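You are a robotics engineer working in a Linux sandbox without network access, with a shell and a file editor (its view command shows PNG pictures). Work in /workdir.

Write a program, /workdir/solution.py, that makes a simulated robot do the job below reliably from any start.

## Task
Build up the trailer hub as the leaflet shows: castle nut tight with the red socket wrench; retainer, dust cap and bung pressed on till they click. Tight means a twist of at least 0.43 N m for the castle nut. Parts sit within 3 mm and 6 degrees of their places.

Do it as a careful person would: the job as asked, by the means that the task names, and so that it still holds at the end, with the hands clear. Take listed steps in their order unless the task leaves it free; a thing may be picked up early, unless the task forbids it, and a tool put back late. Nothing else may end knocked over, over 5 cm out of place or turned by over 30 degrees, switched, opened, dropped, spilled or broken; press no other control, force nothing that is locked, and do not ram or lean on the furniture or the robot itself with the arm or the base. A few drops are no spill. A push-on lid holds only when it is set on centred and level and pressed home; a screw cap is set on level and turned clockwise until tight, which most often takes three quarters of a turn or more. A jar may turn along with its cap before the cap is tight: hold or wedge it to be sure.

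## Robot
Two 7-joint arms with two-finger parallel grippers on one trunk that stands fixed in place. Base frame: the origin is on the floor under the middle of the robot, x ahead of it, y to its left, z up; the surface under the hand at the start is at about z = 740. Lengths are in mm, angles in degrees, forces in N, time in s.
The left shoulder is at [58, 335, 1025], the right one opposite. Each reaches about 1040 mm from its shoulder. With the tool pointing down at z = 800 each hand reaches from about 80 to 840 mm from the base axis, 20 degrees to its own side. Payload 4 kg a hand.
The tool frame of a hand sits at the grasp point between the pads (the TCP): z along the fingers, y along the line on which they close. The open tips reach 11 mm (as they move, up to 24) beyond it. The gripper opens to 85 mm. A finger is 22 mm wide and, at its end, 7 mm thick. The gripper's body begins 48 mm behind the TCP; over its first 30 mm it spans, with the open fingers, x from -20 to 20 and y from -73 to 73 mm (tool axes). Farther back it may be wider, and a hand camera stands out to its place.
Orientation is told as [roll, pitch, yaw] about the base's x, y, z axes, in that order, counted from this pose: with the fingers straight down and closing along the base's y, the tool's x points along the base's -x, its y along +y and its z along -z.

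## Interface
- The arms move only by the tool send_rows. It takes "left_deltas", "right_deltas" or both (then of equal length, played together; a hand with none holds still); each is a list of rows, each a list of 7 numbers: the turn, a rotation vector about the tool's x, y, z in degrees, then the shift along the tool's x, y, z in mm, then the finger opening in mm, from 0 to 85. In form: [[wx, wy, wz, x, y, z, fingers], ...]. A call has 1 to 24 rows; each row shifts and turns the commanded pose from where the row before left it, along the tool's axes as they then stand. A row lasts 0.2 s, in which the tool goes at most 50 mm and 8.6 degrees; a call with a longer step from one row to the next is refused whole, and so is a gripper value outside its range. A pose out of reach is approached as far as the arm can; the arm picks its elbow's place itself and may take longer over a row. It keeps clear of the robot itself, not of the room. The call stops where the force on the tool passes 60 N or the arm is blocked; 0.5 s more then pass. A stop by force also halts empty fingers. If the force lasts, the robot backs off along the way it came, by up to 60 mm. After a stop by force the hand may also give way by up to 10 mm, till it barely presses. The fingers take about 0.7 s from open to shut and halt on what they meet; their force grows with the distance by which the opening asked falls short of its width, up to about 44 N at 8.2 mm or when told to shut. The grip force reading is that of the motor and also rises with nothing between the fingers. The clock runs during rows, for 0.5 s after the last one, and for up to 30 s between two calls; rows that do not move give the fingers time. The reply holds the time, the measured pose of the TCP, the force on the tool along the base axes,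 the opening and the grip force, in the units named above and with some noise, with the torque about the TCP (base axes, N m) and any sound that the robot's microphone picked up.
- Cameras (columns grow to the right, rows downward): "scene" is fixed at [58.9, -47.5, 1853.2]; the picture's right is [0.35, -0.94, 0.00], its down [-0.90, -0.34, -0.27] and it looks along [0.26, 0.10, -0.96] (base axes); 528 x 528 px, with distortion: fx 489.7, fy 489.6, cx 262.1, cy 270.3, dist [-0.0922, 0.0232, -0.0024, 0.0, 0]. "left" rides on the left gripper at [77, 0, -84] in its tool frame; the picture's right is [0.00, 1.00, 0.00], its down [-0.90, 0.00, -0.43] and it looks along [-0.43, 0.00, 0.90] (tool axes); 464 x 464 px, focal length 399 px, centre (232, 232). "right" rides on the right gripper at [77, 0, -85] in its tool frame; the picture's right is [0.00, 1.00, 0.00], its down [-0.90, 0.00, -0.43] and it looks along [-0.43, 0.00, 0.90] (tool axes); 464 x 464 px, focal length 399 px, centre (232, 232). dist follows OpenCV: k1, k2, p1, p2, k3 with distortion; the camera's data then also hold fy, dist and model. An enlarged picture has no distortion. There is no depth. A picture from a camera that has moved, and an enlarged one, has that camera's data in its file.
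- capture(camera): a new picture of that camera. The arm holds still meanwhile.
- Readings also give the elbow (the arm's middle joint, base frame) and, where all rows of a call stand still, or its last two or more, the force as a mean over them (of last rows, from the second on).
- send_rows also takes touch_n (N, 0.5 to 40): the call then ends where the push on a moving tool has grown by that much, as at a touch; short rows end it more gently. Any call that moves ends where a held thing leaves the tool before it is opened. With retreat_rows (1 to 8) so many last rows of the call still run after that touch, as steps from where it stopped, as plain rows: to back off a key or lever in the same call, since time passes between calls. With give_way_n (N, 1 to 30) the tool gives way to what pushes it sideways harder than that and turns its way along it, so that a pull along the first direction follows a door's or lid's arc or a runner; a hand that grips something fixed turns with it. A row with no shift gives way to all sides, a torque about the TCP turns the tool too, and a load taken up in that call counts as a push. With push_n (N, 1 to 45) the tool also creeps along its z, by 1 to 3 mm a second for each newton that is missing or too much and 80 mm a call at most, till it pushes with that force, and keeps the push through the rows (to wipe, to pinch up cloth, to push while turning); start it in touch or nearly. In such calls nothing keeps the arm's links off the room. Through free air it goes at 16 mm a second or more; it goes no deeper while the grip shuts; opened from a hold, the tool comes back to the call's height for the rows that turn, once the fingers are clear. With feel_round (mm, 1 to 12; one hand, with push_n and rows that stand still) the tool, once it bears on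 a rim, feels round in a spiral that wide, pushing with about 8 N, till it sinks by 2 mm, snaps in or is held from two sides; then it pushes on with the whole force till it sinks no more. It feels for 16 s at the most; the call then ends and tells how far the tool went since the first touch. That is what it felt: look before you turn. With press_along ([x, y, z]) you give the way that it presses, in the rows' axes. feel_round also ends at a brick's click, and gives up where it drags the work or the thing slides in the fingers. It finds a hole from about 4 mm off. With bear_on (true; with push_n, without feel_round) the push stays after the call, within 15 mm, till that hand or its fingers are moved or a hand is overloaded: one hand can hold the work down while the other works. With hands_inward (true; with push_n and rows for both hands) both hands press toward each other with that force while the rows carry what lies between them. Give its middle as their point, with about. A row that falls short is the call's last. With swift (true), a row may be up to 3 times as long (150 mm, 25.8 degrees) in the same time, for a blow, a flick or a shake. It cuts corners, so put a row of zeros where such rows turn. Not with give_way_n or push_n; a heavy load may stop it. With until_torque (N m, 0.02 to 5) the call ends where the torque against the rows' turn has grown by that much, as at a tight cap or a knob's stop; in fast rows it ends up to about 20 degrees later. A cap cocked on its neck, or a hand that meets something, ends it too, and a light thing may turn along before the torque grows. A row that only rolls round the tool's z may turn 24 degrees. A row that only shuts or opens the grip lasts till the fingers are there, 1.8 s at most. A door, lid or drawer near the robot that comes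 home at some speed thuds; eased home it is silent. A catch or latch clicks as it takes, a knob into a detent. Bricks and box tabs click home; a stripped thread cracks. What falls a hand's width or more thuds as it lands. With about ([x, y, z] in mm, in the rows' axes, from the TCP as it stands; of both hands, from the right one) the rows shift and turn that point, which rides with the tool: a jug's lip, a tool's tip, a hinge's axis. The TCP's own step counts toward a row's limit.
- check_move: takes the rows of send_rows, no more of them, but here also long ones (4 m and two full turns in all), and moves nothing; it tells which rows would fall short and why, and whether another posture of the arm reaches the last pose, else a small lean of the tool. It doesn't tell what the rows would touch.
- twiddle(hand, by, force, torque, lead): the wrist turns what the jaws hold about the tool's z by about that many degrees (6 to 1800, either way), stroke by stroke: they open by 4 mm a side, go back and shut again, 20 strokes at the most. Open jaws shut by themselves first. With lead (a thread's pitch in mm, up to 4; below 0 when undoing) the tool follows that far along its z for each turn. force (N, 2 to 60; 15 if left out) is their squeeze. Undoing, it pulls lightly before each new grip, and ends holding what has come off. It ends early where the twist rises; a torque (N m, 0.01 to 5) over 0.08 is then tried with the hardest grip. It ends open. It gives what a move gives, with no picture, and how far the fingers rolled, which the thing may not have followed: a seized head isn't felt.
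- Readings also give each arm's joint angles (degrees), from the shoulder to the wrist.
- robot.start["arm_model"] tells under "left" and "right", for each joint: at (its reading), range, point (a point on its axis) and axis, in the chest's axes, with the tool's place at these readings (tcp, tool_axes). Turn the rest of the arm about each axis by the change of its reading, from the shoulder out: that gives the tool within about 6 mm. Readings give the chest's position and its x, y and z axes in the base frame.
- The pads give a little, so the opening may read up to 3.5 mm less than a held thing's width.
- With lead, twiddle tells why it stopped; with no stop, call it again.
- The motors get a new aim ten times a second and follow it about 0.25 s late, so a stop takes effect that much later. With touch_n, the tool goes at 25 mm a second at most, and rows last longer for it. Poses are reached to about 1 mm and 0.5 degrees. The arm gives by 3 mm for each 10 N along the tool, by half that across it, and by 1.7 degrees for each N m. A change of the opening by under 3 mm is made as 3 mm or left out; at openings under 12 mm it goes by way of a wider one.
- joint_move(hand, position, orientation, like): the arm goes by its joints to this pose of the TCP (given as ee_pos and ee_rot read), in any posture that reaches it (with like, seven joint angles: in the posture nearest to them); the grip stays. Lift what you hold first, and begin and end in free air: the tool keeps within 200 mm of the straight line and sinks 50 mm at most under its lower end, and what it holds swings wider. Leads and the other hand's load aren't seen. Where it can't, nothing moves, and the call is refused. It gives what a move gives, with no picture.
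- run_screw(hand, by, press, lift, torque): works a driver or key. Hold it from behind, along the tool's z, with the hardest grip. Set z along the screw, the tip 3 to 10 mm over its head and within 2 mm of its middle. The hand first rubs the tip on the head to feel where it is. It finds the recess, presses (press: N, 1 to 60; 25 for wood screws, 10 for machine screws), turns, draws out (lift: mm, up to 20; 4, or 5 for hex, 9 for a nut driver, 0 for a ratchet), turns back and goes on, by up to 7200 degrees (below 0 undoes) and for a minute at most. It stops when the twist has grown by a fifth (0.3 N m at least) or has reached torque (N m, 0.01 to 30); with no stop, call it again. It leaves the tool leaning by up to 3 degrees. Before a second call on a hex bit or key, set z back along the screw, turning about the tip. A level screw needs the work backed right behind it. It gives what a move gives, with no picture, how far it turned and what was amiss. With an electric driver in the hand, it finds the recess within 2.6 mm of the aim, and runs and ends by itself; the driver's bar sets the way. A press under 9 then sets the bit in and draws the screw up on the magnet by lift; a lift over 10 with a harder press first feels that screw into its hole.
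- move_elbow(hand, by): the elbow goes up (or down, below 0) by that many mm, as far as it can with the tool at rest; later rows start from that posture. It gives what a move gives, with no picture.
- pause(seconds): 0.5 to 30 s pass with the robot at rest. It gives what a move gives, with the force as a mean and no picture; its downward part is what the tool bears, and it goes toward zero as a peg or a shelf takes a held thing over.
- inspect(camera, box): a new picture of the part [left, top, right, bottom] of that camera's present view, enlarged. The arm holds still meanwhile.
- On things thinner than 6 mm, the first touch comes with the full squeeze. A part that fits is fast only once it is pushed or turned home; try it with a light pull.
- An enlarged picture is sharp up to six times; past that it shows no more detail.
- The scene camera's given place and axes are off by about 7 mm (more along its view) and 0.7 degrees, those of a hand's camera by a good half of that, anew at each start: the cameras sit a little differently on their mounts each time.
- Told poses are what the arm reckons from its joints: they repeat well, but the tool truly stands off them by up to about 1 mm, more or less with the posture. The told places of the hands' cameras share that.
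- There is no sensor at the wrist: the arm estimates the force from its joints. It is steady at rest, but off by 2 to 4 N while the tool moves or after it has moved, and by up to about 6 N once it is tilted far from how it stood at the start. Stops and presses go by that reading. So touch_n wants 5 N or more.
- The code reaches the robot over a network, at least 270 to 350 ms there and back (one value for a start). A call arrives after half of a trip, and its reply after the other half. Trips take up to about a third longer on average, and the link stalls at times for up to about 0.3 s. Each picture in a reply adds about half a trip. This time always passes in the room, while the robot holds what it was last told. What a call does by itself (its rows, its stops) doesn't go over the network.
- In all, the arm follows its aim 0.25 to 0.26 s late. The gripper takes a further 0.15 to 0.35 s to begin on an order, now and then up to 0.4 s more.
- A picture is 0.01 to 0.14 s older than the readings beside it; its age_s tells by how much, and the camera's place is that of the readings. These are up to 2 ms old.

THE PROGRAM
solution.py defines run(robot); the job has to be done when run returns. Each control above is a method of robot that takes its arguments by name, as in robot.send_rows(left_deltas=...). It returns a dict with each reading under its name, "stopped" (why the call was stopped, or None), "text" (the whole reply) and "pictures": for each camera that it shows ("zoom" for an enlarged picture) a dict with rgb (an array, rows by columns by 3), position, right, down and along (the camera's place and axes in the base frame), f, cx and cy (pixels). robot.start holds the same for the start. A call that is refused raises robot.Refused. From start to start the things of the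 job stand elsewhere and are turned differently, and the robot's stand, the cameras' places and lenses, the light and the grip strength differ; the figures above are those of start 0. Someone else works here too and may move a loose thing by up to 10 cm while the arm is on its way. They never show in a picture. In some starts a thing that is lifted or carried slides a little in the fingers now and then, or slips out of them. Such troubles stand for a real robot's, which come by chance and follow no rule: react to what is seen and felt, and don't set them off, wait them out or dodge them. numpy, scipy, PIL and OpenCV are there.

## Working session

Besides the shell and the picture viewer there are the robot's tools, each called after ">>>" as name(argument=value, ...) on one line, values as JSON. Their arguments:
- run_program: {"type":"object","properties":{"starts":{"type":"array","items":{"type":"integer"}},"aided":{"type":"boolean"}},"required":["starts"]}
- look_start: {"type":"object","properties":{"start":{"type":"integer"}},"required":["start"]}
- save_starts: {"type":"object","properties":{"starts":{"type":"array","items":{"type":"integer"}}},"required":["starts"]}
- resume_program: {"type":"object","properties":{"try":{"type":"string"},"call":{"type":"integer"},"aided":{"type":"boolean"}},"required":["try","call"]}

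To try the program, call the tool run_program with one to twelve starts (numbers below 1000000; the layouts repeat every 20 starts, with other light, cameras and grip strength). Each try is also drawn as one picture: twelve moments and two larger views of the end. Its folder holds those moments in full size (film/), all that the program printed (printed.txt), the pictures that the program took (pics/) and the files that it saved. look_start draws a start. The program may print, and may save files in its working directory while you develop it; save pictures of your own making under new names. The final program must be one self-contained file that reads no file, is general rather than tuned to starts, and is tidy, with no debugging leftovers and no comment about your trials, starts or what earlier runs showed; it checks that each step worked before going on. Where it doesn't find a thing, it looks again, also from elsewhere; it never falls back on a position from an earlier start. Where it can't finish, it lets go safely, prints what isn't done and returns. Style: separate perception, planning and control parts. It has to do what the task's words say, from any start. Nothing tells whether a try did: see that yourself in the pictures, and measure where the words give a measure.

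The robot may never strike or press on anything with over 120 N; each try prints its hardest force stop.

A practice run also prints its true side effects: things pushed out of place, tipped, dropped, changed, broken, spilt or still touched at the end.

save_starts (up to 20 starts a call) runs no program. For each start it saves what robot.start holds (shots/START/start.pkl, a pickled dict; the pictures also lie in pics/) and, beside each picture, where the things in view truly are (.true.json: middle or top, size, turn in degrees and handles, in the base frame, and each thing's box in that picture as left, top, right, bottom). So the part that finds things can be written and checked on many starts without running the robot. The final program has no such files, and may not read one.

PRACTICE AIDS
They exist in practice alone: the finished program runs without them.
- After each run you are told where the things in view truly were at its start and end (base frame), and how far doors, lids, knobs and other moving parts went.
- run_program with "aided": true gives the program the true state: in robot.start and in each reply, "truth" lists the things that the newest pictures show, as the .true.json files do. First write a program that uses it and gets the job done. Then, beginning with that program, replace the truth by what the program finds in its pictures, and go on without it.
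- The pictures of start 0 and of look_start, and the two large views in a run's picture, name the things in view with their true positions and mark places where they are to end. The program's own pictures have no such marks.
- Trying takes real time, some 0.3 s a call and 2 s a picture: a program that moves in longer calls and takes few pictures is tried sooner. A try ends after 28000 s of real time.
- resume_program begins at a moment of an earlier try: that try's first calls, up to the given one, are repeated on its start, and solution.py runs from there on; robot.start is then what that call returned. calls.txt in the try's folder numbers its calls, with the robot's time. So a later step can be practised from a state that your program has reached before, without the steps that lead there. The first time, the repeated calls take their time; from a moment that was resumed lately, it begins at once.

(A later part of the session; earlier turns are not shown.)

```bash
cd /workdir; ls; wc -l src/*; cat dev/build.sh; cat src/a_head.py src/b_things.py
```

```text
__pycache__
dev
pics
runs
shots
solution.py
src
start0
   72 src/a_head.py
  264 src/b_things.py
  498 src/c_see.py
  317 src/d_plan.py
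  206 src/e_control.py
  595 src/f_job.py
 1952 total
#!/bin/bash
# build.sh [extra dev file]
cd /workdir; cat src/[a-z]_*.py > /tmp/sol.py
if [ -n "$1" ]; then cat /tmp/sol.py "$@" > solution.py; else cp /tmp/sol.py solution.py; fi
python3 -m py_compile solution.py
"""Build up a trailer hub on its spindle with a two-armed robot.

The file has five parts: the things of the job, perception, planning, control, and the job itself.
Lengths are in mm, angles in degrees, forces in N and twists in N m. Places are in the base frame.
"""
from contextlib import suppress
from copy import copy
from dataclasses import dataclass, field, replace
from functools import cached_property, partial

import cv2
import numpy as np
from scipy import ndimage
from scipy.optimize import least_squares
from scipy.spatial.transform import Rotation

TABLE_Z = 740.0
UP = np.array([0.0, 0.0, 1.0])


def vec(*values):
    return np.array(values, float)


def turn(rotation_vector):
    return Rotation.from_rotvec(rotation_vector, degrees=True).as_matrix()


def turn_of(matrix):
    return Rotation.from_matrix(matrix).as_rotvec(degrees=True)


def heading(angle):
    """The level unit vector that points at this angle from the x axis."""
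    return vec(np.cos(np.radians(angle)), np.sin(np.radians(angle)), 0)


def bearing_of(vector):
    return float(np.degrees(np.arctan2(vector[1], vector[0])))


def wrap(angle, period=360.0):
    return (angle + period / 2) % period - period / 2


def apart(a, b):
    """The distance of two places, seen from above."""
    return float(np.hypot(a[0] - b[0], a[1] - b[1]))


def at_height(place, z):
    return vec(place[0], place[1], z)


def unit(vectors):
    return vectors / (np.linalg.norm(vectors, axis=-1, keepdims=True) + 1e-12)


def angle_between(a, b):
    return float(np.degrees(np.arccos(np.clip(a @ b, -1, 1))))


def grid(*axes):
    """Every combination of the values along the given axes, one to a row."""
    return np.stack(np.meshgrid(*axes, indexing="ij"), -1).reshape(-1, len(axes)).astype(float)


def span(half, step):
    count = int(round(half / step))
    return np.arange(-count, count + 1) * step


# ======================================================================================
# The things of the job
# ======================================================================================
# An outline lists points on a thing's edges, from the middle of its foot. A row holds the point,
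# the edge's direction there and, where the edge is the side of a round rod, the rod's signed radius.

def ring(radius, z, centre=(0, 0), count=48, start=0.0, end=360.0):
    angles = np.radians(start + (end - start) * (np.arange(count) + 0.5) / count)
    cos, sin, zero = np.cos(angles), np.sin(angles), np.zeros(count)
    return np.stack([centre[0] + radius * cos, centre[1] + radius * sin, zero + z,
                     -sin, cos, zero, zero], 1)


def line(start, end, count, radius=0.0):
    points = np.linspace(start, end, count)
    along = np.tile(unit(points[-1] - points[0]), (count, 1))
    return np.column_stack([points, along, np.full(count, radius)])


def rod(start, end, count, radius):
    return np.vstack([line(start, end, count, radius), line(start, end, count, -radius)])


def around(outline, times):
    """The outline, repeated evenly about the upright axis."""
    turns = [turn(UP * 360 * i / times) for i in range(times)]
    return np.vstack([np.column_stack([outline[:, :3] @ t.T, outline[:, 3:6] @ t.T, outline[:, 6]])
                      for t in turns])


def annulus(inner, outer, z):
    return np.vstack([ring(outer, z), ring(inner, z)])


@dataclass(frozen=True, eq=False)
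class Kind:
    """What one thing looks like, and how it is held and fitted. Heights count from its foot."""
    name: str
    profile: tuple                # (radius, height) of the corners of its body, from the foot up
    outline: np.ndarray           # the edges that show from above when it stands upright
    zones: tuple                  # (inner radius, outer radius, materials, share) as seen from above
    bulk: tuple = ()              # (x, y, radius, height) of upright cylinders round what stands out
    period: float = 0.0           # the turn after which it looks the same; 0 for a round thing
    stand: float = 0.0            # how far over the table it is laid out

    width: float = 0.0            # between the pads
    squeeze: float = 0.0          # the opening to ask for, to hold it
    tips: float = 0.0             # how low the finger tips reach when they hold it
    skew: float = 0.0             # its yaw less the hand's, when held
    foot: np.ndarray = None       # its lower edge
    held_outline: np.ndarray = None

    seat: float = 0.0             # the height of its place on the spindle, over the table
    entry: float = 0.0            # it is well onto the spindle once it is this low
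    press_opening: float = 19.0   # the opening at which the finger tips bear on its top
    press_lean: float = 0.0       # the lean at which the palm passes the spindle's tip meanwhile
    press_force: float = 46.0
    clicks: bool = False

    materials: str = "steel"      # the colours by which it is spotted after a fall
    colour_share: float = 0.5     # how far up its height the middle of these colours lies
    details: np.ndarray = None    # its edges besides those of the profile
    lying: tuple = ((90, 0),)     # the ways it rests on its side, as its tilt and its turn about its own axis
    waist: float = 0.0            # where the pads take it when it isn't upright
    faceted: bool = False
    reversible: bool = False

    @property
    def height(self):
        return self.profile[-1][1]

    @property
    def radius(self):
        return max(radius for radius, _ in self.profile)

    @property
    def extent(self):
        """How far it reaches from its axis."""
        return float(max(np.hypot(*self.outline[:, :2].T).max(), self.radius))

    @property
    def rests(self):
        """All the ways it rests on a level surface."""
        return ((0, 0), *(() if self.reversible else ((180, 0),)), *self.lying)

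    @cached_property
    def cylinders(self):
        """Upright cylinders that enclose it, as rows of x, y, radius and height."""
        steps = [(0, 0, radius, z) for i, (radius, z) in enumerate(self.profile)
                 if all(radius > higher for higher, _ in self.profile[i + 1:])]
        return np.array([*steps, *self.bulk], float)

    @cached_property
    def edges(self):
        """Its edges on all sides, hidden or not."""
        if self.faceted:
            return self.details
        rings = [ring(radius, z, count=int(2 * radius)) for radius, z in self.profile]
        sides = [rod((0, 0, low), (0, 0, high), int((high - low) / 2), np.linspace(lower, upper, int((high - low) / 2)))
                 for (lower, low), (upper, high) in zip(self.profile, self.profile[1:]) if high - low > 3.5]
        return np.vstack(rings + sides + [self.details])


def bores(*openings):
    return np.vstack([ring(radius, z, count=int(2 * radius) + 6) for radius, z in openings])


STUD_TOPS = around(ring(4.9, 60.3, (50.85, 0), 16), 4)

SEAL = Kind(
    "grease seal", ((24.7, 0), (24.7, 8)), annulus(17.06, 24.54, 8),
    ((0, 14, "table", 0.7), (18, 23.5, "brown", 0.8), (28, 33, "table", 0.6)),
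    width=49, squeeze=38, tips=1.5, foot=ring(24.5, 0),
    seat=50.5, entry=85, press_opening=36, press_lean=35,
    materials="brown", details=bores((17, 0), (17, 8)), waist=4, reversible=True)
LARGE_BEARING = Kind(
    "large bearing", ((20.8, 0), (21.3, 3.9), (18.1, 14.2), (17.1, 15)), annulus(13.32, 17.1, 15),
    ((0, 11.5, "table dark", 0.8), (14, 16.5, "steel wood", 0.8), (18, 21.5, "wood gold", 0.35),
     (27, 32, "table", 0.6)),
    width=42.8, tips=0.2, foot=ring(22, 2),
    seat=58.5, entry=85, press_opening=28,
    materials="steel wood gold", details=bores((13.7, 0), (13.3, 15)), lying=((107.5, 0),), waist=3)
HUB = Kind(
    "hub casting", ((29, 0), (29, 24), (64.1, 24.1), (64.1, 34), (29.5, 34.1), (27.9, 70)),
    np.vstack([annulus(23.44, 27.9, 70), STUD_TOPS]),
    ((22, 42, "blue", 0.7), (90, 100, "table", 0.4)),
    bulk=tuple((*(51 * heading(angle))[:2], 6, 61) for angle in range(0, 360, 90)), period=90,
    width=56.4, tips=45, skew=45, foot=np.zeros((0, 7)),
    seat=50, entry=60, press_opening=44, press_force=15,
    materials="blue", details=np.vstack([bores((23.4, 70)), STUD_TOPS]), waist=11)
SMALL_BEARING = Kind(
    "small bearing", ((15.2, 0), (19.6, 11.2), (18.8, 15)), annulus(11.24, 18.63, 15),
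    ((0, 9, "table", 0.8), (12, 14, "steel", 0.8), (14, 17.5, "steel", 0.9), (22, 26, "table", 0.75)),
    width=38.8, tips=8, foot=ring(20, 11),
    seat=101, entry=120,
    materials="steel wood gold", details=bores((10.8, 0), (11.4, 15)), lying=((72, 0),), waist=12)
WASHER = Kind(
    "spindle washer", ((16.4, 0), (16.4, 4)), annulus(9.16, 16.27, 4),
    ((10, 15.5, "steel", 0.8), (19, 26, "wood", 0.8)), stand=18,
    width=31.9, tips=0.7, foot=ring(17, 0.7),
    seat=116, entry=128, press_force=15,
    details=bores((9.2, 0), (9.2, 4)), waist=2, reversible=True)
NUT = Kind(
    "castle nut", ((12, 0), (12, 14)),
    around(np.vstack([line((12.0, -4.5, 14), (12.0, 4.5, 14), 9), ring(8.15, 14, (0, 0), 5, -12, 12)]), 6),
    ((8.5, 12, "gold", 0.7), (17, 22, "table", 0.75)), period=60,
    width=24, tips=6, skew=30, foot=around(line((12, -6, 0), (12, 6, 0), 12), 6),
    seat=119.5, entry=132.5,
    materials="gold", faceted=True, waist=6.5,
    details=around(np.vstack([
        line((12, -6, 0), (12, 6, 0), 8), line((12, 6.9, 1), (12, 6.9, 10), 6),
        line((12, -3.8, 14), (12, 3.8, 14), 6), line((12, -4.5, 11.5), (12, -4.5, 13.3), 2),
        line((12, 4.5, 11.5), (12, 4.5, 13.3), 2), ring(8.15, 0, (0, 0), 6, -30, 30),
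        ring(8.15, 14, (0, 0), 3, -12, 12)]), 6))
WRENCH = Kind(
    "red socket wrench", ((17.5, 0), (17.5, 33.8), (11, 40.5), (11, 78)),
    np.vstack([ring(11.12, 78), around(rod((16, 0, 68), (56, 0, 68), 14, 6.92), 2)]),
    ((0, 9, "steel wood dark table", 0.8), (14, 28, "red", 0.16), (40, 56, "red", 0.07)),
    bulk=tuple((x, 0, 9, 76) for x in (-52, -38, -24, 24, 38, 52)), period=180,
    width=35.5, tips=18, skew=206,
    held_outline=np.vstack([rod((18, 0, 68.7), (52, 0, 68.7), 20, 6.95), line((0, 0, 42), (0, 0, 60), 8, 11),
                            ring(17.7, 35.4, (0, 0), 20, -80, 10), ring(17.7, 2.8, (0, 0), 20, -80, 20)]),
    seat=120, entry=128,
    materials="red", colour_share=0.88, lying=((54.7, 0), (98.4, 85), (98.4, 95)), waist=20,
    details=around(np.vstack([rod((13, 0, 68.1), (57, 0, 68.1), 20, 6.9),
                              ring(5, 60, (68.1, 0), 16)[:, [2, 1, 0, 5, 4, 3, 6]]]), 2))
RETAINER = Kind(
    "nut retainer", ((16.7, 0), (16.9, 12)), annulus(5.32, 16.88, 12),
    ((6.5, 16, "dark", 0.85), (20, 25, "table", 0.75)),
    width=33.3, tips=2, foot=ring(16.9, 0),
    seat=125, entry=134, press_opening=14, clicks=True,
    materials="dark black", details=bores((15.2, 0), (5.3, 12)), waist=6)
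CAP = Kind(
    "dust cap", ((22.1, 0), (22.1, 4.4), (24.3, 4.5), (24.3, 6.1), (22, 6.2), (22, 34.9), (19.4, 38)),
    np.vstack([ring(19.63, 38), ring(8.89, 37)]),
    ((0, 6.5, "table dark black blue", 0.8), (9.5, 12, "steel", 0.85), (12, 18.5, "steel", 0.9),
     (21, 25, "steel dark", 0.2), (32, 38, "table", 0.5)),
    width=43.7, tips=14, foot=ring(24.5, 4),
    seat=116, entry=122, clicks=True,
    details=bores((20, 0), (8.9, 38)), lying=((95, 0),), waist=21)
BUNG = Kind(
    "rubber bung", ((7.5, 0), (8.7, 5), (13, 5.1), (13, 12.8), (11.8, 14)), ring(12.97, 13.5, count=72),
    ((0, 11.5, "red", 0.95), (17, 22, "table", 0.85)),
    width=25.5, squeeze=21.5, tips=7.5,
    held_outline=np.vstack([around(ring(11.92, 14, (0, 0), 24, -65, 65), 2), ring(13, 4.9, (0, 0), 24, 130, 230)]),
    seat=149, entry=157, press_opening=0, clicks=True,
    materials="red", details=np.zeros((0, 7)), lying=((44, 0), (90, 0)), waist=9)
SPINDLE = Kind(
    "spindle", ((23, 0), (23, 58), (13, 58.1), (13, 116), (8, 133), (5, 143)),
    around(np.vstack([ring(9.4, 11.2, (54, 54), 24), line((70, -62, 10), (70, 62, 10), 12)]), 4),
    ((28, 62, "dark black", 0.8), (102, 112, "table", 0.5)),
    bulk=((0, 0, 72, 10), *((x, y, 29, 10) for x, y in grid((-50, 50), (-50, 50))),
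          *((x, y, 10, 18) for x, y in grid((-54, 54), (-54, 54)))),
    period=90)
SPINDLE_TIP = ring(3.5, SPINDLE.height, count=24)
WASHER_STAND = ((43, 8), (12, 18), (7, 21))
THREAD_PITCH = 2.0

PARTS = (SEAL, LARGE_BEARING, HUB, SMALL_BEARING, WASHER, NUT, RETAINER, CAP, BUNG)
LOOSE = PARTS + (WRENCH,)


@dataclass(frozen=True)
class Thing:
    """A thing as it was seen: the middle of its foot, its axes, and how well it matched (0 to 1)."""
    kind: Kind
    pos: np.ndarray
    rot: np.ndarray = field(default_factory=lambda: np.eye(3))
    match: float = 0.0

    @property
    def yaw(self):
        return bearing_of(self.rot[:, 0])

    @property
    def axis(self):
        return self.rot[:, 2]

    @property
    def tilt(self):
        return angle_between(self.axis, UP)

    @property
    def upright(self):
        return self.tilt < 15

    @property
    def on_its_side(self):
        return 15 <= self.tilt <= 165

    @property
    def top(self):
        return self.pos + self.axis * self.kind.height

    @property
    def middle(self):
        return (self.pos + self.top) / 2

    @property
    def waist(self):
        return self.pos + self.axis * self.kind.waist

    @property
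    def lowest(self):
        """The height of its lowest point."""
        sine = np.hypot(*self.axis[:2])
        return min(self.pos[2] + z * self.axis[2] - radius * sine for radius, z in self.kind.profile)

    def moved(self, shift=(0, 0, 0), rotation=(0, 0, 0), about=None):
        """Turned about a point (its top, if none is given) and shifted, along the frame's axes."""
        about, rot = self.top if about is None else about, turn(rotation)
        return replace(self, pos=about + rot @ (self.pos - about) + shift, rot=rot @ self.rot)

    def laid_on(self, place):
        """Shifted to rest on a level surface, with its middle over the given point of it."""
        return self.moved(place - at_height(self.middle, self.lowest))

    def seen_from(self, pose):
        return replace(self, pos=(self.pos - pose.pos) @ pose.rot, rot=pose.rot.T @ self.rot)

    def carried_by(self, pose):
        return replace(self, pos=pose.pos + pose.rot @ self.pos, rot=pose.rot @ self.rot)
```

```bash
cd /workdir; cat src/c_see.py
```

```text
# ======================================================================================
# Perception
# ======================================================================================

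# Colours as (log red/green, log blue/green, log green), counted from the table's colour.
SWATCHES = {
    "table": ((0, 0, 0.15), (0, 0, -0.25), (-0.02, 0, -0.65), (0, 0.06, -1.0)),
    "steel": ((0.14, 0.22, 0.65), (0.14, 0.22, 0.3), (0.15, 0.2, 0), (0.24, 0.14, 0), (0.24, 0.14, 0.4)),
    "dark": ((0.13, 0.24, -0.3), (0.13, 0.24, -0.85), (0.18, 0.16, -0.7)),
    "black": ((0.1, 0.2, -1.6), (0.2, 0.05, -1.4), (0.15, 0.2, -2.3)),
    "brown": ((0.45, 0.05, -0.4), (0.5, 0.05, -0.8), (0.65, 0.05, -0.7)),
    "red": ((1.17, 0.1, -0.5), (1.17, 0.1, -1.2)),
    "blue": ((-0.05, 0.43, -0.1), (-0.08, 0.45, -0.6), (-0.08, 0.45, -1.2)),
    "wood": ((0.28, -0.06, 0.35), (0.3, -0.08, 0)),
    "gold": ((0.2, -0.3, 0.55), (0.35, -0.6, 0.3), (0.45, -0.7, -0.3), (0.25, -0.5, -0.9)),
}
COLOUR_WEIGHTS = vec(1, 1, 0.25)
TABLE_HUE = vec(-0.16, -0.21)
WORK_AREA = (vec(150, -660), vec(950, 660))
MAP_STEP = 2.0
FAIR_MATCH = 0.5
GOOD_MATCH = 0.6
SURE_MATCH = 0.72


class View:
    """One picture with its camera; `correction` shifts and turns the camera along its own axes."""

    def __init__(self, picture, correction=np.zeros(6)):
        self.rgb = np.asarray(picture["rgb"])
        self.focal = picture["f"]
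        self.centre = vec(picture["cx"], picture["cy"]) - 0.5
        self.told_pos = np.asarray(picture["position"], float)
        self.told_rot = np.stack([picture["right"], picture["down"], picture["along"]], 1)
        self.correct(correction)

    def correct(self, correction):
        self.pos = self.told_pos + self.told_rot @ correction[:3]
        self.rot = self.told_rot @ turn(correction[3:])

    def seen_from(self, pose):
        """This view, with its camera given in the frame of a hand."""
        view = copy(self)
        view.pos, view.rot = (self.pos - pose.pos) @ pose.rot, pose.rot.T @ self.rot
        return view

    def project(self, points):
        local = (points - self.pos) @ self.rot
        return self.centre + self.focal * local[..., :2] / np.maximum(local[..., 2:], 1.0)

    def pixels_per_mm(self, point):
        return self.focal / max((point - self.pos) @ self.rot[:, 2], 1.0)

    def level_with(self, point, z):
        """Where the line of sight through a point meets the level z."""
        return self.pos + (point - self.pos) * (z - self.pos[2]) / (point[2] - self.pos[2])

    def shows(self, pixels, margin=3):
        size = vec(*self.rgb.shape[1::-1])
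        return np.all((pixels >= margin) & (pixels <= size - 1 - margin), axis=-1)

    def from_above(self, image, z, step):
        """`image` laid onto the level z over the work area: rows along x, columns along y."""
        low, high = WORK_AREA
        camera = np.array([[self.focal, 0, self.centre[0]], [0, self.focal, self.centre[1]], [0, 0, 1]])
        plane = np.stack([vec(0, step, 0), vec(step, 0, 0), vec(*low, z) - self.pos], 1)
        size = tuple(int(n) for n in (high - low)[::-1] / step)
        return cv2.warpPerspective(image, camera @ self.rot.T @ plane, size,
                                   flags=cv2.INTER_LINEAR | cv2.WARP_INVERSE_MAP)

    @cached_property
    def logs(self):
        return cv2.GaussianBlur(np.log(self.rgb.astype(np.float32) + 8), (0, 0), 0.7)

    @cached_property
    def materials(self):
        """For each material a mask of the pixels whose colour is nearest to it."""
        red, green, blue = cv2.split(self.logs)
        colours = np.dstack([red - green, blue - green, green])
        sample, hue = colours[::4, ::4].reshape(-1, 3), TABLE_HUE
        brightness = np.median(sample[:, 2])
        for width in (0.18, 0.12, 0.08, 0.06):
            near = sample[np.linalg.norm(sample[:, :2] - hue, axis=1) < width]
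            if len(near) > 100:
                hue, brightness = np.median(near[:, :2], axis=0), np.median(near[:, 2])
        colours = ((colours - vec(*hue, brightness)) * COLOUR_WEIGHTS).astype(np.float32)
        misfits = [np.min([np.square(colours - np.float32(COLOUR_WEIGHTS * swatch)) @ np.ones(3, np.float32)
                           for swatch in swatches], axis=0) for swatches in SWATCHES.values()]
        nearest = np.argmin(misfits, axis=0)
        return {name: (nearest == i).astype(np.float32) for i, name in enumerate(SWATCHES)}

    @cached_property
    def shades(self):
        """The picture on a scale on which grain is about as strong in the dark as in the light."""
        return cv2.GaussianBlur(np.sqrt(self.rgb.astype(np.float32) + 4), (0, 0), 0.8)

    def gradients(self, blur):
        image = cv2.GaussianBlur(self.shades, (0, 0), blur) if blur else self.shades
        return [cv2.Sobel(image, cv2.CV_32F, dx, 1 - dx, scale=1 / 8) for dx in (1, 0)]

    @cached_property
    def grain(self):
        """The slope that noise alone gives."""
        across, down = self.gradients(0)
        return max(float(np.percentile(np.sqrt((across ** 2 + down ** 2).sum(2)), 35)), 0.01)

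    @cached_property
    def edge_fields(self):
        return {}

    def edge_field(self, blur):
        """Edge directions as doubled angles, near unit length at a clear edge."""
        blur = round(4 * blur) / 4
        if blur not in self.edge_fields:
            across, down = self.gradients(blur)
            xx, yy, xy = (across * across).sum(2), (down * down).sum(2), (across * down).sum(2)
            self.edge_fields[blur] = np.dstack([xx - yy, 2 * xy]) / (xx + yy + (4 * self.grain) ** 2)[..., None]
        return self.edge_fields[blur]

    def coarse_edges(self, cell):
        """The edge field, with one value for each square of so many pixels."""
        if ("coarse", cell) not in self.edge_fields:
            self.edge_fields["coarse", cell] = cv2.resize(self.edge_field(0.5 * cell), None, fx=1 / cell, fy=1 / cell,
                                                          interpolation=cv2.INTER_AREA)
        return self.edge_fields["coarse", cell]

    def agreement(self, edges, pixels, normals):
        """How well the edges at these pixels lie across the normals, from -1 to 1."""
        last = np.array(edges.shape[1::-1]) - 1
        column, row = np.moveaxis(np.clip(np.rint(pixels).astype(int), 0, last), -1, 0)
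        x, y = normals.T
        return (edges[row, column] * np.stack([x * x - y * y, 2 * x * y], 1)).sum(-1) * self.shows(pixels)


def trace(view, outline, thing):
    """An outline's points and directions in the base frame, for a thing as `view` sees it."""
    points = thing.pos + outline[:, :3] @ thing.rot.T
    along = outline[:, 3:6] @ thing.rot.T
    return points + outline[:, 6:] * unit(np.cross(along, points - view.pos)), along


def normals_in(view, points, along):
    return unit(view.project(points + 0.1 * along) - view.project(points))[:, ::-1] * (1, -1)


def search(view, outline, guess, step, shifts, rotations=((0, 0, 0),), about=None):
    """The best of the given shifts and turns of `guess`, judged by the edges under its outline."""
    edges = view.edge_field(max(0.0, 0.5 * step * view.pixels_per_mm(guess.top) - 0.5))
    best = replace(guess, match=-1.0)
    for rotation in rotations:
        turned = guess.moved(rotation=rotation, about=about)
        points, along = trace(view, outline, turned)
        pixels = view.project(points + shifts[:, None])
        scores = view.agreement(edges, pixels, normals_in(view, points, along)).mean(1)
        if scores.max() > best.match:
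            best = replace(turned.moved(shifts[scores.argmax()]), match=float(scores.max()))
    return best


def nearest_edges(view, outline, thing, reach):
    """For each point of the outline: the nearest clear edge across it, its normal, and whether one is there."""
    points, along = trace(view, outline, thing)
    pixels, normals = view.project(points), normals_in(view, points, along)
    offsets = span(reach + 1, 0.25)
    probes = (pixels[:, None] + normals[:, None] * offsets[:, None]).astype(np.float32)
    profiles = cv2.remap(view.shades, probes[..., 0], probes[..., 1], cv2.INTER_CUBIC)
    slopes = np.linalg.norm(profiles[:, 4:] - profiles[:, :-4], axis=2)
    peaks = slopes * (slopes >= ndimage.maximum_filter1d(slopes, 5, axis=1))
    peaks[:, [0, -1]] = 0
    offsets = offsets[2:-2]
    choice = (np.sqrt(peaks) * np.exp(-(offsets / reach) ** 2)).argmax(1)
    targets = pixels + normals * offsets[choice, None]
    return targets, normals, (peaks.max(1) > 0) & (view.agreement(view.edge_field(0), targets, normals) > 0.4)


def misfit(view, outline, thing, edges):
    targets, normals, found = edges
    return ((view.project(trace(view, outline, thing)[0]) - targets) * normals).sum(1)[found]


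def match_of(view, outline, thing):
    """The share of the outline that lies on edges of the picture."""
    slack = max(0.8, 0.3 * view.pixels_per_mm(thing.top))
    errors = misfit(view, outline, thing, nearest_edges(view, outline, thing, 2 * slack))
    return float((np.abs(errors) < slack).sum() / len(outline))


def refine(view, outline, guess, free):
    """Fit an outline to the picture. `free` names what may change: shifts xyz, turns XYZ."""
    chosen = ["xyzXYZ".index(letter) for letter in free]

    def changed(thing, values):
        change = np.zeros(6)
        change[chosen] = values
        return thing.moved(change[:3], change[3:])

    thing, scale = guess, view.pixels_per_mm(guess.top)
    for reach in (1.2, 0.8, 0.6, 0.5):
        edges = nearest_edges(view, outline, thing, max(1.5, reach * scale))
        if edges[2].sum() < 0.2 * len(outline):
            return replace(thing, match=0.0)
        solved = least_squares(lambda v: np.r_[misfit(view, outline, changed(thing, v), edges), 0.1 * v],
                               np.zeros(len(chosen)), loss="cauchy", f_scale=max(0.5, 0.12 * scale))
        thing = changed(thing, solved.x)
    return replace(thing, match=match_of(view, outline, thing))


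def level_shifts(half, step):
    return grid(span(half, step), span(half, step), [0])


def visible_edges(view, thing):
    """The edges of a thing that its own body doesn't hide from the camera."""
    kind = thing.kind
    points = (trace(view, kind.edges, thing)[0] - thing.pos) @ thing.rot
    sight = unit((view.pos - thing.pos) @ thing.rot - points)
    x, y, z = (points[:, None] + sight[:, None] * np.geomspace(1, 60, 14)[:, None]).T
    radii, heights = np.array(kind.profile).T
    return kind.edges[np.all(np.hypot(x, y) > np.interp(z, heights, radii, 0, 0) - 0.15, axis=0)]


def telling_edges(view, thing):
    """A pick of a thing's visible edges, in which those that coincide count once and no direction prevails.

    It has more points the longer the edges are in the picture.
    """
    edges = visible_edges(view, thing)
    points, along = trace(view, edges, thing)
    places, normals = view.project(points) / view.pixels_per_mm(thing.middle), normals_in(view, points, along)
    offsets, alike = places - places[:, None], (normals @ normals.T) ** 8
    across = (offsets * normals).sum(2)
    lengths = 5.3 / (alike * np.exp(-(offsets ** 2).sum(2) / 9 - (across / 0.8) ** 2)).sum(1)
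    marks = np.cumsum(lengths / (alike @ lengths) ** 0.7)
    count = int(lengths.sum() / 2)
    return edges[np.searchsorted(marks, marks[-1] * (np.arange(count) + 0.5) / count)]


def locate(view, guess, half):
    """Fit a thing that rests within `half` of the guess, the same way up."""
    kind = guess.kind
    outline = kind.outline if guess.upright else telling_edges(view, guess)
    coarse = 2.5 if kind.extent > 30 else 1.0
    yaws = span(15 if guess.on_its_side else kind.period / 2, np.degrees(1.3 * coarse / kind.extent))
    thing = search(view, outline, guess, coarse, level_shifts(half, coarse), np.outer(yaws, UP))
    if kind.extent > 30:
        thing = search(view, outline, thing, 0.75, level_shifts(3, 0.75), np.outer(span(3, 1), UP))
    return refine(view, outline, thing, "xyZ" if len(yaws) > 1 else "xy")


def colour_score(view, zones, z, step):
    """For each place on the level z, how well the colours round it suit the zones, from 0 to 1."""
    score = 1.0
    for inner, outer, materials, share in zones:
        mask = sum(view.materials[name] for name in materials.split())
        radii = np.hypot(*np.meshgrid(span(outer, step), span(outer, step)))
        kernel = ((radii >= inner) & (radii <= outer)).astype(np.float32)
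        covered = cv2.filter2D(view.from_above(mask, z, step), -1, kernel / kernel.sum())
        score = score * np.clip(2 * covered / share - 1, 0, 1)
    return cv2.GaussianBlur(score, (0, 0), 1.0)


def peaks_of(score, step, spacing, least, count):
    """The places of the highest peaks of a score, with their values."""
    peaks = []
    for _ in range(count):
        _, value, _, (column, row) = cv2.minMaxLoc(score)
        if value < least:
            break
        plateau = ndimage.label(score > 0.9 * value)[0]
        middle = ndimage.center_of_mass(plateau == plateau[row, column])
        peaks.append((WORK_AREA[0] + step * vec(*middle), value))
        cv2.circle(score, (column, row), int(spacing / step), 0, -1)
    return peaks


def spot(view, kinds):
    """Everything in a wide view that looks like one of the kinds as it is laid out, best first."""
    things = []
    for kind in kinds:
        foot_z, size = TABLE_Z + kind.stand, kind.zones[-1][1]
        step = 1.5 if size < 45 else 3.0
        score = colour_score(view, kind.zones, foot_z + kind.outline[0, 2], step)
        for place, colour in peaks_of(score, step, size, 0.2, 3):
            thing = locate(view, Thing(kind, at_height(place, foot_z)), 20 if kind.period >= 90 else 4)
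            things.append(replace(thing, match=np.sqrt(thing.match) * colour))
    return sorted(things, key=lambda thing: -thing.match)


def table_top(views):
    """A map of the work area that tells where the table is."""
    return ndimage.binary_fill_holes(
        np.max([view.from_above(view.materials["table"], TABLE_Z, MAP_STEP) for view in views], axis=0) > 0.5)


def inner_places(top):
    """Places on the table that are well away from its edges."""
    stride = 18
    room = MAP_STEP * ndimage.distance_transform_edt(np.pad(top, 1))[1:-1:stride, 1:-1:stride]
    return [at_height(WORK_AREA[0] + MAP_STEP * stride * cell, TABLE_Z) for cell in np.argwhere(room > 90)]


def spot_strays(view, kind, top, known):
    """The places over the table that have a kind's colours, other than those of known cylinders.

    Each of these has a fifth value, which tells whether it has such colours.
    """
    z, size = TABLE_Z + 10, 0.8 * kind.extent / MAP_STEP
    coloured = sum(view.materials[name] for name in kind.materials.split())
    rows, columns = coloured.shape
    coloured[3 * rows // 5:, :2 * columns // 9] = coloured[3 * rows // 5:, -2 * columns // 9:] = 0    # the fingers
    free = ndimage.binary_erosion(top, None, 6).astype(np.float32)
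    for *end, radius, alike in sorted(known, key=lambda cylinder: cylinder[2]):
        for point in np.linspace(end, at_height(end, TABLE_Z), 12 if alike else 1):
            row, column = (view.level_with(point, z)[:2] - WORK_AREA[0]) / MAP_STEP
            width = (radius + (3 if alike else -3)) * (view.pos[2] - z) / (view.pos[2] - point[2]) / MAP_STEP
            cv2.circle(free, (round(column), round(row)), round(width), 1 - alike, -1)
    mask = view.from_above(coloured, z, MAP_STEP) * free
    near, wide = (cv2.GaussianBlur(mask, (0, 0), share * size) for share in (0.75, 1.5))
    peaks = peaks_of(near - 1.5 * wide, MAP_STEP, 2 * kind.extent, 0.02, 4)
    return [at_height(place, z) for place, value in peaks if value > 0.2 * peaks[0][1]]


def postures(kind, tilt, spin, step):
    """The axes that a thing of this tilt may have, so many degrees apart."""
    yaws = span(180, step / heading(tilt)[1]) if tilt % 180 else span(kind.period / 2, step)
    return Rotation.from_euler("zyz", grid([spin], [tilt], yaws), degrees=True).as_matrix()


def slide(view, thing, half):
    """The thing, slid across the line of sight by up to `half`, to where the edges suit it best."""
    scale = view.pixels_per_mm(thing.middle)
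    cell = max(1, round(scale * (2 if thing.kind.extent > 30 else 1)))
    points, along = trace(view, telling_edges(view, thing), thing)
    cells = np.floor((view.project(points) + 0.5) / cell).astype(int)[:, ::-1]
    x, y = normals_in(view, points, along).T
    low, margin = cells.min(0), round(half * scale / cell)
    template = np.zeros((*(cells.max(0) - low + 1), 2), np.float32)
    np.add.at(template, tuple((cells - low).T), np.stack([x * x - y * y, 2 * x * y], 1) / len(points))
    window = cv2.warpAffine(view.coarse_edges(cell), np.column_stack([np.eye(2), margin - low[::-1]]),
                            (template.shape[1] + 2 * margin, template.shape[0] + 2 * margin))
    _, score, _, best = cv2.minMaxLoc(cv2.matchTemplate(window, template, cv2.TM_CCORR))
    return replace(thing.moved(view.rot[:, :2] @ (vec(*best) - margin) * cell / scale), match=score)


def resting(view, thing, floor):
    """The thing, moved along the line of sight till it touches a floor."""
    return thing.moved(view.level_with(thing.middle, floor + thing.middle[2] - thing.lowest) - thing.middle)


def polish(view, thing, floor, leaning):
    """Fit a thing on a floor from a rough guess; only a leaning thing may change its tilt."""
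    thing = resting(view, slide(view, resting(view, thing, floor), 5), floor)
    if thing.kind.period and leaning:
        thing = search(view, telling_edges(view, thing), thing, 1.0, level_shifts(1, 1),
                       np.outer(span(thing.kind.period / 2, 4), thing.axis), thing.middle)
    tilts, free = (span(4, 4), "xyXYZ") if leaning else ([0], "xyZ")
    edges = telling_edges(view, thing)
    thing = search(view, edges, thing, 0.7, level_shifts(2.1, 0.7), grid(tilts, tilts, span(3, 3)), thing.middle)
    thing = resting(view, refine(view, edges, thing, free), floor)
    return refine(view, telling_edges(view, thing), thing, free)


def weighed(view, thing):
    """The thing, with its match made to count for more the longer the edges are that it rests on."""
    return replace(thing, match=0.3 + (thing.match - 0.3) * np.sqrt(len(telling_edges(view, thing)) / 100))


def locate_fallen(view, kind, place, floors):
    """Fit a thing that the camera sees near a place. It may rest or lean any way up, on any of the floors."""
    def best_of(rots, floor):
        things = (Thing(kind, place - kind.colour_share * kind.height * rot[:, 2], rot) for rot in rots)
        things = (slide(view, resting(view, thing, floor), 12 + 0.4 * kind.extent) for thing in things)
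        return sorted(things, key=lambda thing: -thing.match)[:2]

    fits = []
    for floor in floors:
        rests = [thing for tilt, spin in kind.rests for thing in best_of(postures(kind, tilt, spin, 5), floor)]
        leans = [thing for tilt in range(15, 105 if kind.reversible else 180, 15)
                 for thing in best_of(postures(kind, tilt, kind.rests[-1][1], 12), floor)]
        leans = sorted(leans, key=lambda thing: -thing.match)[:4]
        fits += [(weighed(view, polish(view, thing, floor, False)), 1.0) for thing in rests]
        fits += [(weighed(view, polish(view, thing, floor, True)), 0.8) for thing in leans]
    dbg('    fits', sorted([(round((t.match - 0.3) * w, 2), round(t.match, 2), round(t.tilt), round(t.lowest)) for t, w in fits])[::-1][:5])
    return max(fits, key=lambda fit: (fit[0].match - 0.3) * fit[1])[0]


def outline_in_hand(hold, opening):
    """The edges of a held thing that the hand's camera sees clear of the pads."""
    kind = hold.kind
    if kind.held_outline is not None:
        return kind.held_outline
    ahead = (kind.foot[:, :2] @ hold.rot[0, :2]) > 0.6 * np.hypot(*kind.foot[:, :2].T)
    outline = np.vstack([kind.outline, kind.foot[ahead]])
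    if kind.squeeze:
        squash = min(1.0, opening / kind.width)
        outline = outline * (1, squash, 1, 1, squash, 1, 1)
    along, across = (outline[:, :2] @ hold.rot[:2, :2].T).T
    return outline[(np.abs(across) < opening / 2 - 1.2) | (along > 20)]


def locate_held(view, guess, opening):
    """Fit a held thing in the hand's frame. It may have slid along the pads or swung between them."""
    kind, outline = guess.kind, outline_in_hand(guess, opening)
    pads = guess.pos + guess.axis * min(kind.tips + 8, kind.height)
    spins = span(15, 3) if kind.period else [0]
    free = "xyzZ" if kind.period else "xyz"
    steady = search(view, outline, guess, 0.75, grid(span(3, 0.75), span(1.5, 0.75), span(3, 0.75)),
                    grid([0], [0], spins))
    steady = refine(view, outline, steady, free)
    swung = search(view, outline, guess, 1.0, grid(span(8, 1), [0], span(12, 1.5) + 3),
                   grid([0], span(24, 3), spins[::2]), pads)
    swung = max((refine(view, outline, start, free + "Y") for start in (steady, swung)),
                key=lambda thing: thing.match)
    dbg('   held', steady.pos - guess.pos, round(steady.match, 2), 'swung', swung.pos - guess.pos, round(swung.match, 2), 'ang', round(angle_between(swung.axis, guess.axis), 1))
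    if swung.match > steady.match + 0.1 or (swung.match >= steady.match - 0.02
                                            and angle_between(swung.axis, steady.axis) > 4):
        return swung
    return steady


def locate_on_spindle(view, kind, axis):
    """Fit a part that is on the spindle, at its place or anywhere above it, level or cocked."""
    guess = Thing(kind, at_height(axis, TABLE_Z + kind.seat))
    highest = SPINDLE.height + 14 - kind.seat
    yaws = span(kind.period / 2, 1.5 if kind.extent > 30 else 4)
    level = search(view, kind.outline, guess, 0.5, grid(*[span(0.5, 0.5)] * 2, np.arange(-3, highest, 0.6)),
                   np.outer(yaws, UP))
    free = "xyzZ" if kind.period else "xyz"
    thing = refine(view, kind.outline, level, free)
    if thing.match < 0.7:
        cocked = search(view, kind.outline, replace(guess, rot=level.rot), 0.8,
                        grid(*[span(3.2, 0.8)] * 2, np.arange(0, highest, 1.5)), grid(*[span(21, 7)] * 2, [0]))
        cocked = refine(view, kind.outline, cocked, free + "XY")
        if cocked.match > thing.match + 0.1:
            return cocked
    sight = unit(thing.top - view.pos)
    along = (axis[:2] - thing.pos[:2]) @ sight[:2] / (sight[:2] @ sight[:2])
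    return thing.moved(sight * np.clip(along, -3, 3))


def locate_tip(view, spindle, half):
    tip = search(view, SPINDLE_TIP, spindle, 0.3, level_shifts(half, 0.3))
    return refine(view, SPINDLE_TIP, tip, "xy")


def calibrate(plates, tips, spindle):
    """A hand camera's correction and the spindle's place, from its plate and tip seen from all sides."""
    def placed(values):
        for view in plates + tips:
            view.correct(values[:6])
        return spindle.moved((*values[6:8], 0), UP * values[8])

    def solve(values, fits):
        edges = [(view, outline, nearest_edges(view, outline, fit, 1.5)) for view, outline, fit in fits]

        def errors(trial):
            thing = placed(trial)
            return np.concatenate([misfit(view, outline, thing, found) / view.pixels_per_mm(thing.pos)
                                   for view, outline, found in edges]
                                  + [trial[:6] * (0.03, 0.03, 0.03, 1, 1, 1)])

        return least_squares(errors, values, loss="soft_l1", f_scale=0.4).x

    fits = []
    for view in plates:
        fit = search(view, SPINDLE.outline, spindle, 2.0, grid(span(20, 2), span(20, 2), span(12, 4)),
                     np.outer(span(3, 1.5), UP))
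        fit = search(view, SPINDLE.outline, fit, 0.7, grid(span(3, 0.7), span(3, 0.7), span(4, 1)))
        fits.append((view, SPINDLE.outline, refine(view, SPINDLE.outline, fit, "xyzXYZ")))
    values = solve(np.zeros(9), fits)
    for _ in range(2):
        thing = placed(values)
        fits = ([(view, SPINDLE.outline, refine(view, SPINDLE.outline, thing, "xyz")) for view in plates]
                + [(view, SPINDLE_TIP, locate_tip(view, thing, 2.4)) for view in tips])
        values = solve(values, [entry for entry in fits if entry[2].match > 0.5])
    thing = placed(values)
    dbg('   calib', values, [round(f.match, 2) for _, _, f in fits], [locate_tip(v, thing, 2.4).pos[:2] - thing.pos[:2] for v in tips])
    return values[:6], replace(thing, match=float(np.mean([fit.match for _, _, fit in fits])))


def leaflet_foot(views, behind_x):
    """The two ends of the line on which the leaflet stands, or None."""
    step = 4.0
    table, light = (np.max([view.from_above(view.materials[name], TABLE_Z, step) for view in views], axis=0)
                    > 0.5 for name in ("table", "steel"))
    sheet = (light & ~table).astype(np.uint8)
    sheet[:max(0, int((behind_x - WORK_AREA[0][0]) / step))] = 0
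    sheet = cv2.morphologyEx(sheet, cv2.MORPH_CLOSE, np.ones((3, 3), np.uint8))
    contours = cv2.findContours(sheet, cv2.RETR_EXTERNAL, cv2.CHAIN_APPROX_SIMPLE)[0]
    largest = max(contours, key=cv2.contourArea, default=None)
    if largest is None or cv2.contourArea(largest) * step ** 2 < 15000:
        return None
    corners = WORK_AREA[0] + step * cv2.approxPolyDP(cv2.convexHull(largest), 3, True)[:, 0, ::-1]
    edges = [(a, b) for a, b in zip(corners, np.roll(corners, 1, axis=0))
             if a[0] + b[0] < 2 * corners[:, 0].mean()]
    return max(edges, key=lambda edge: abs(edge[0][1] - edge[1][1]), default=None)
```

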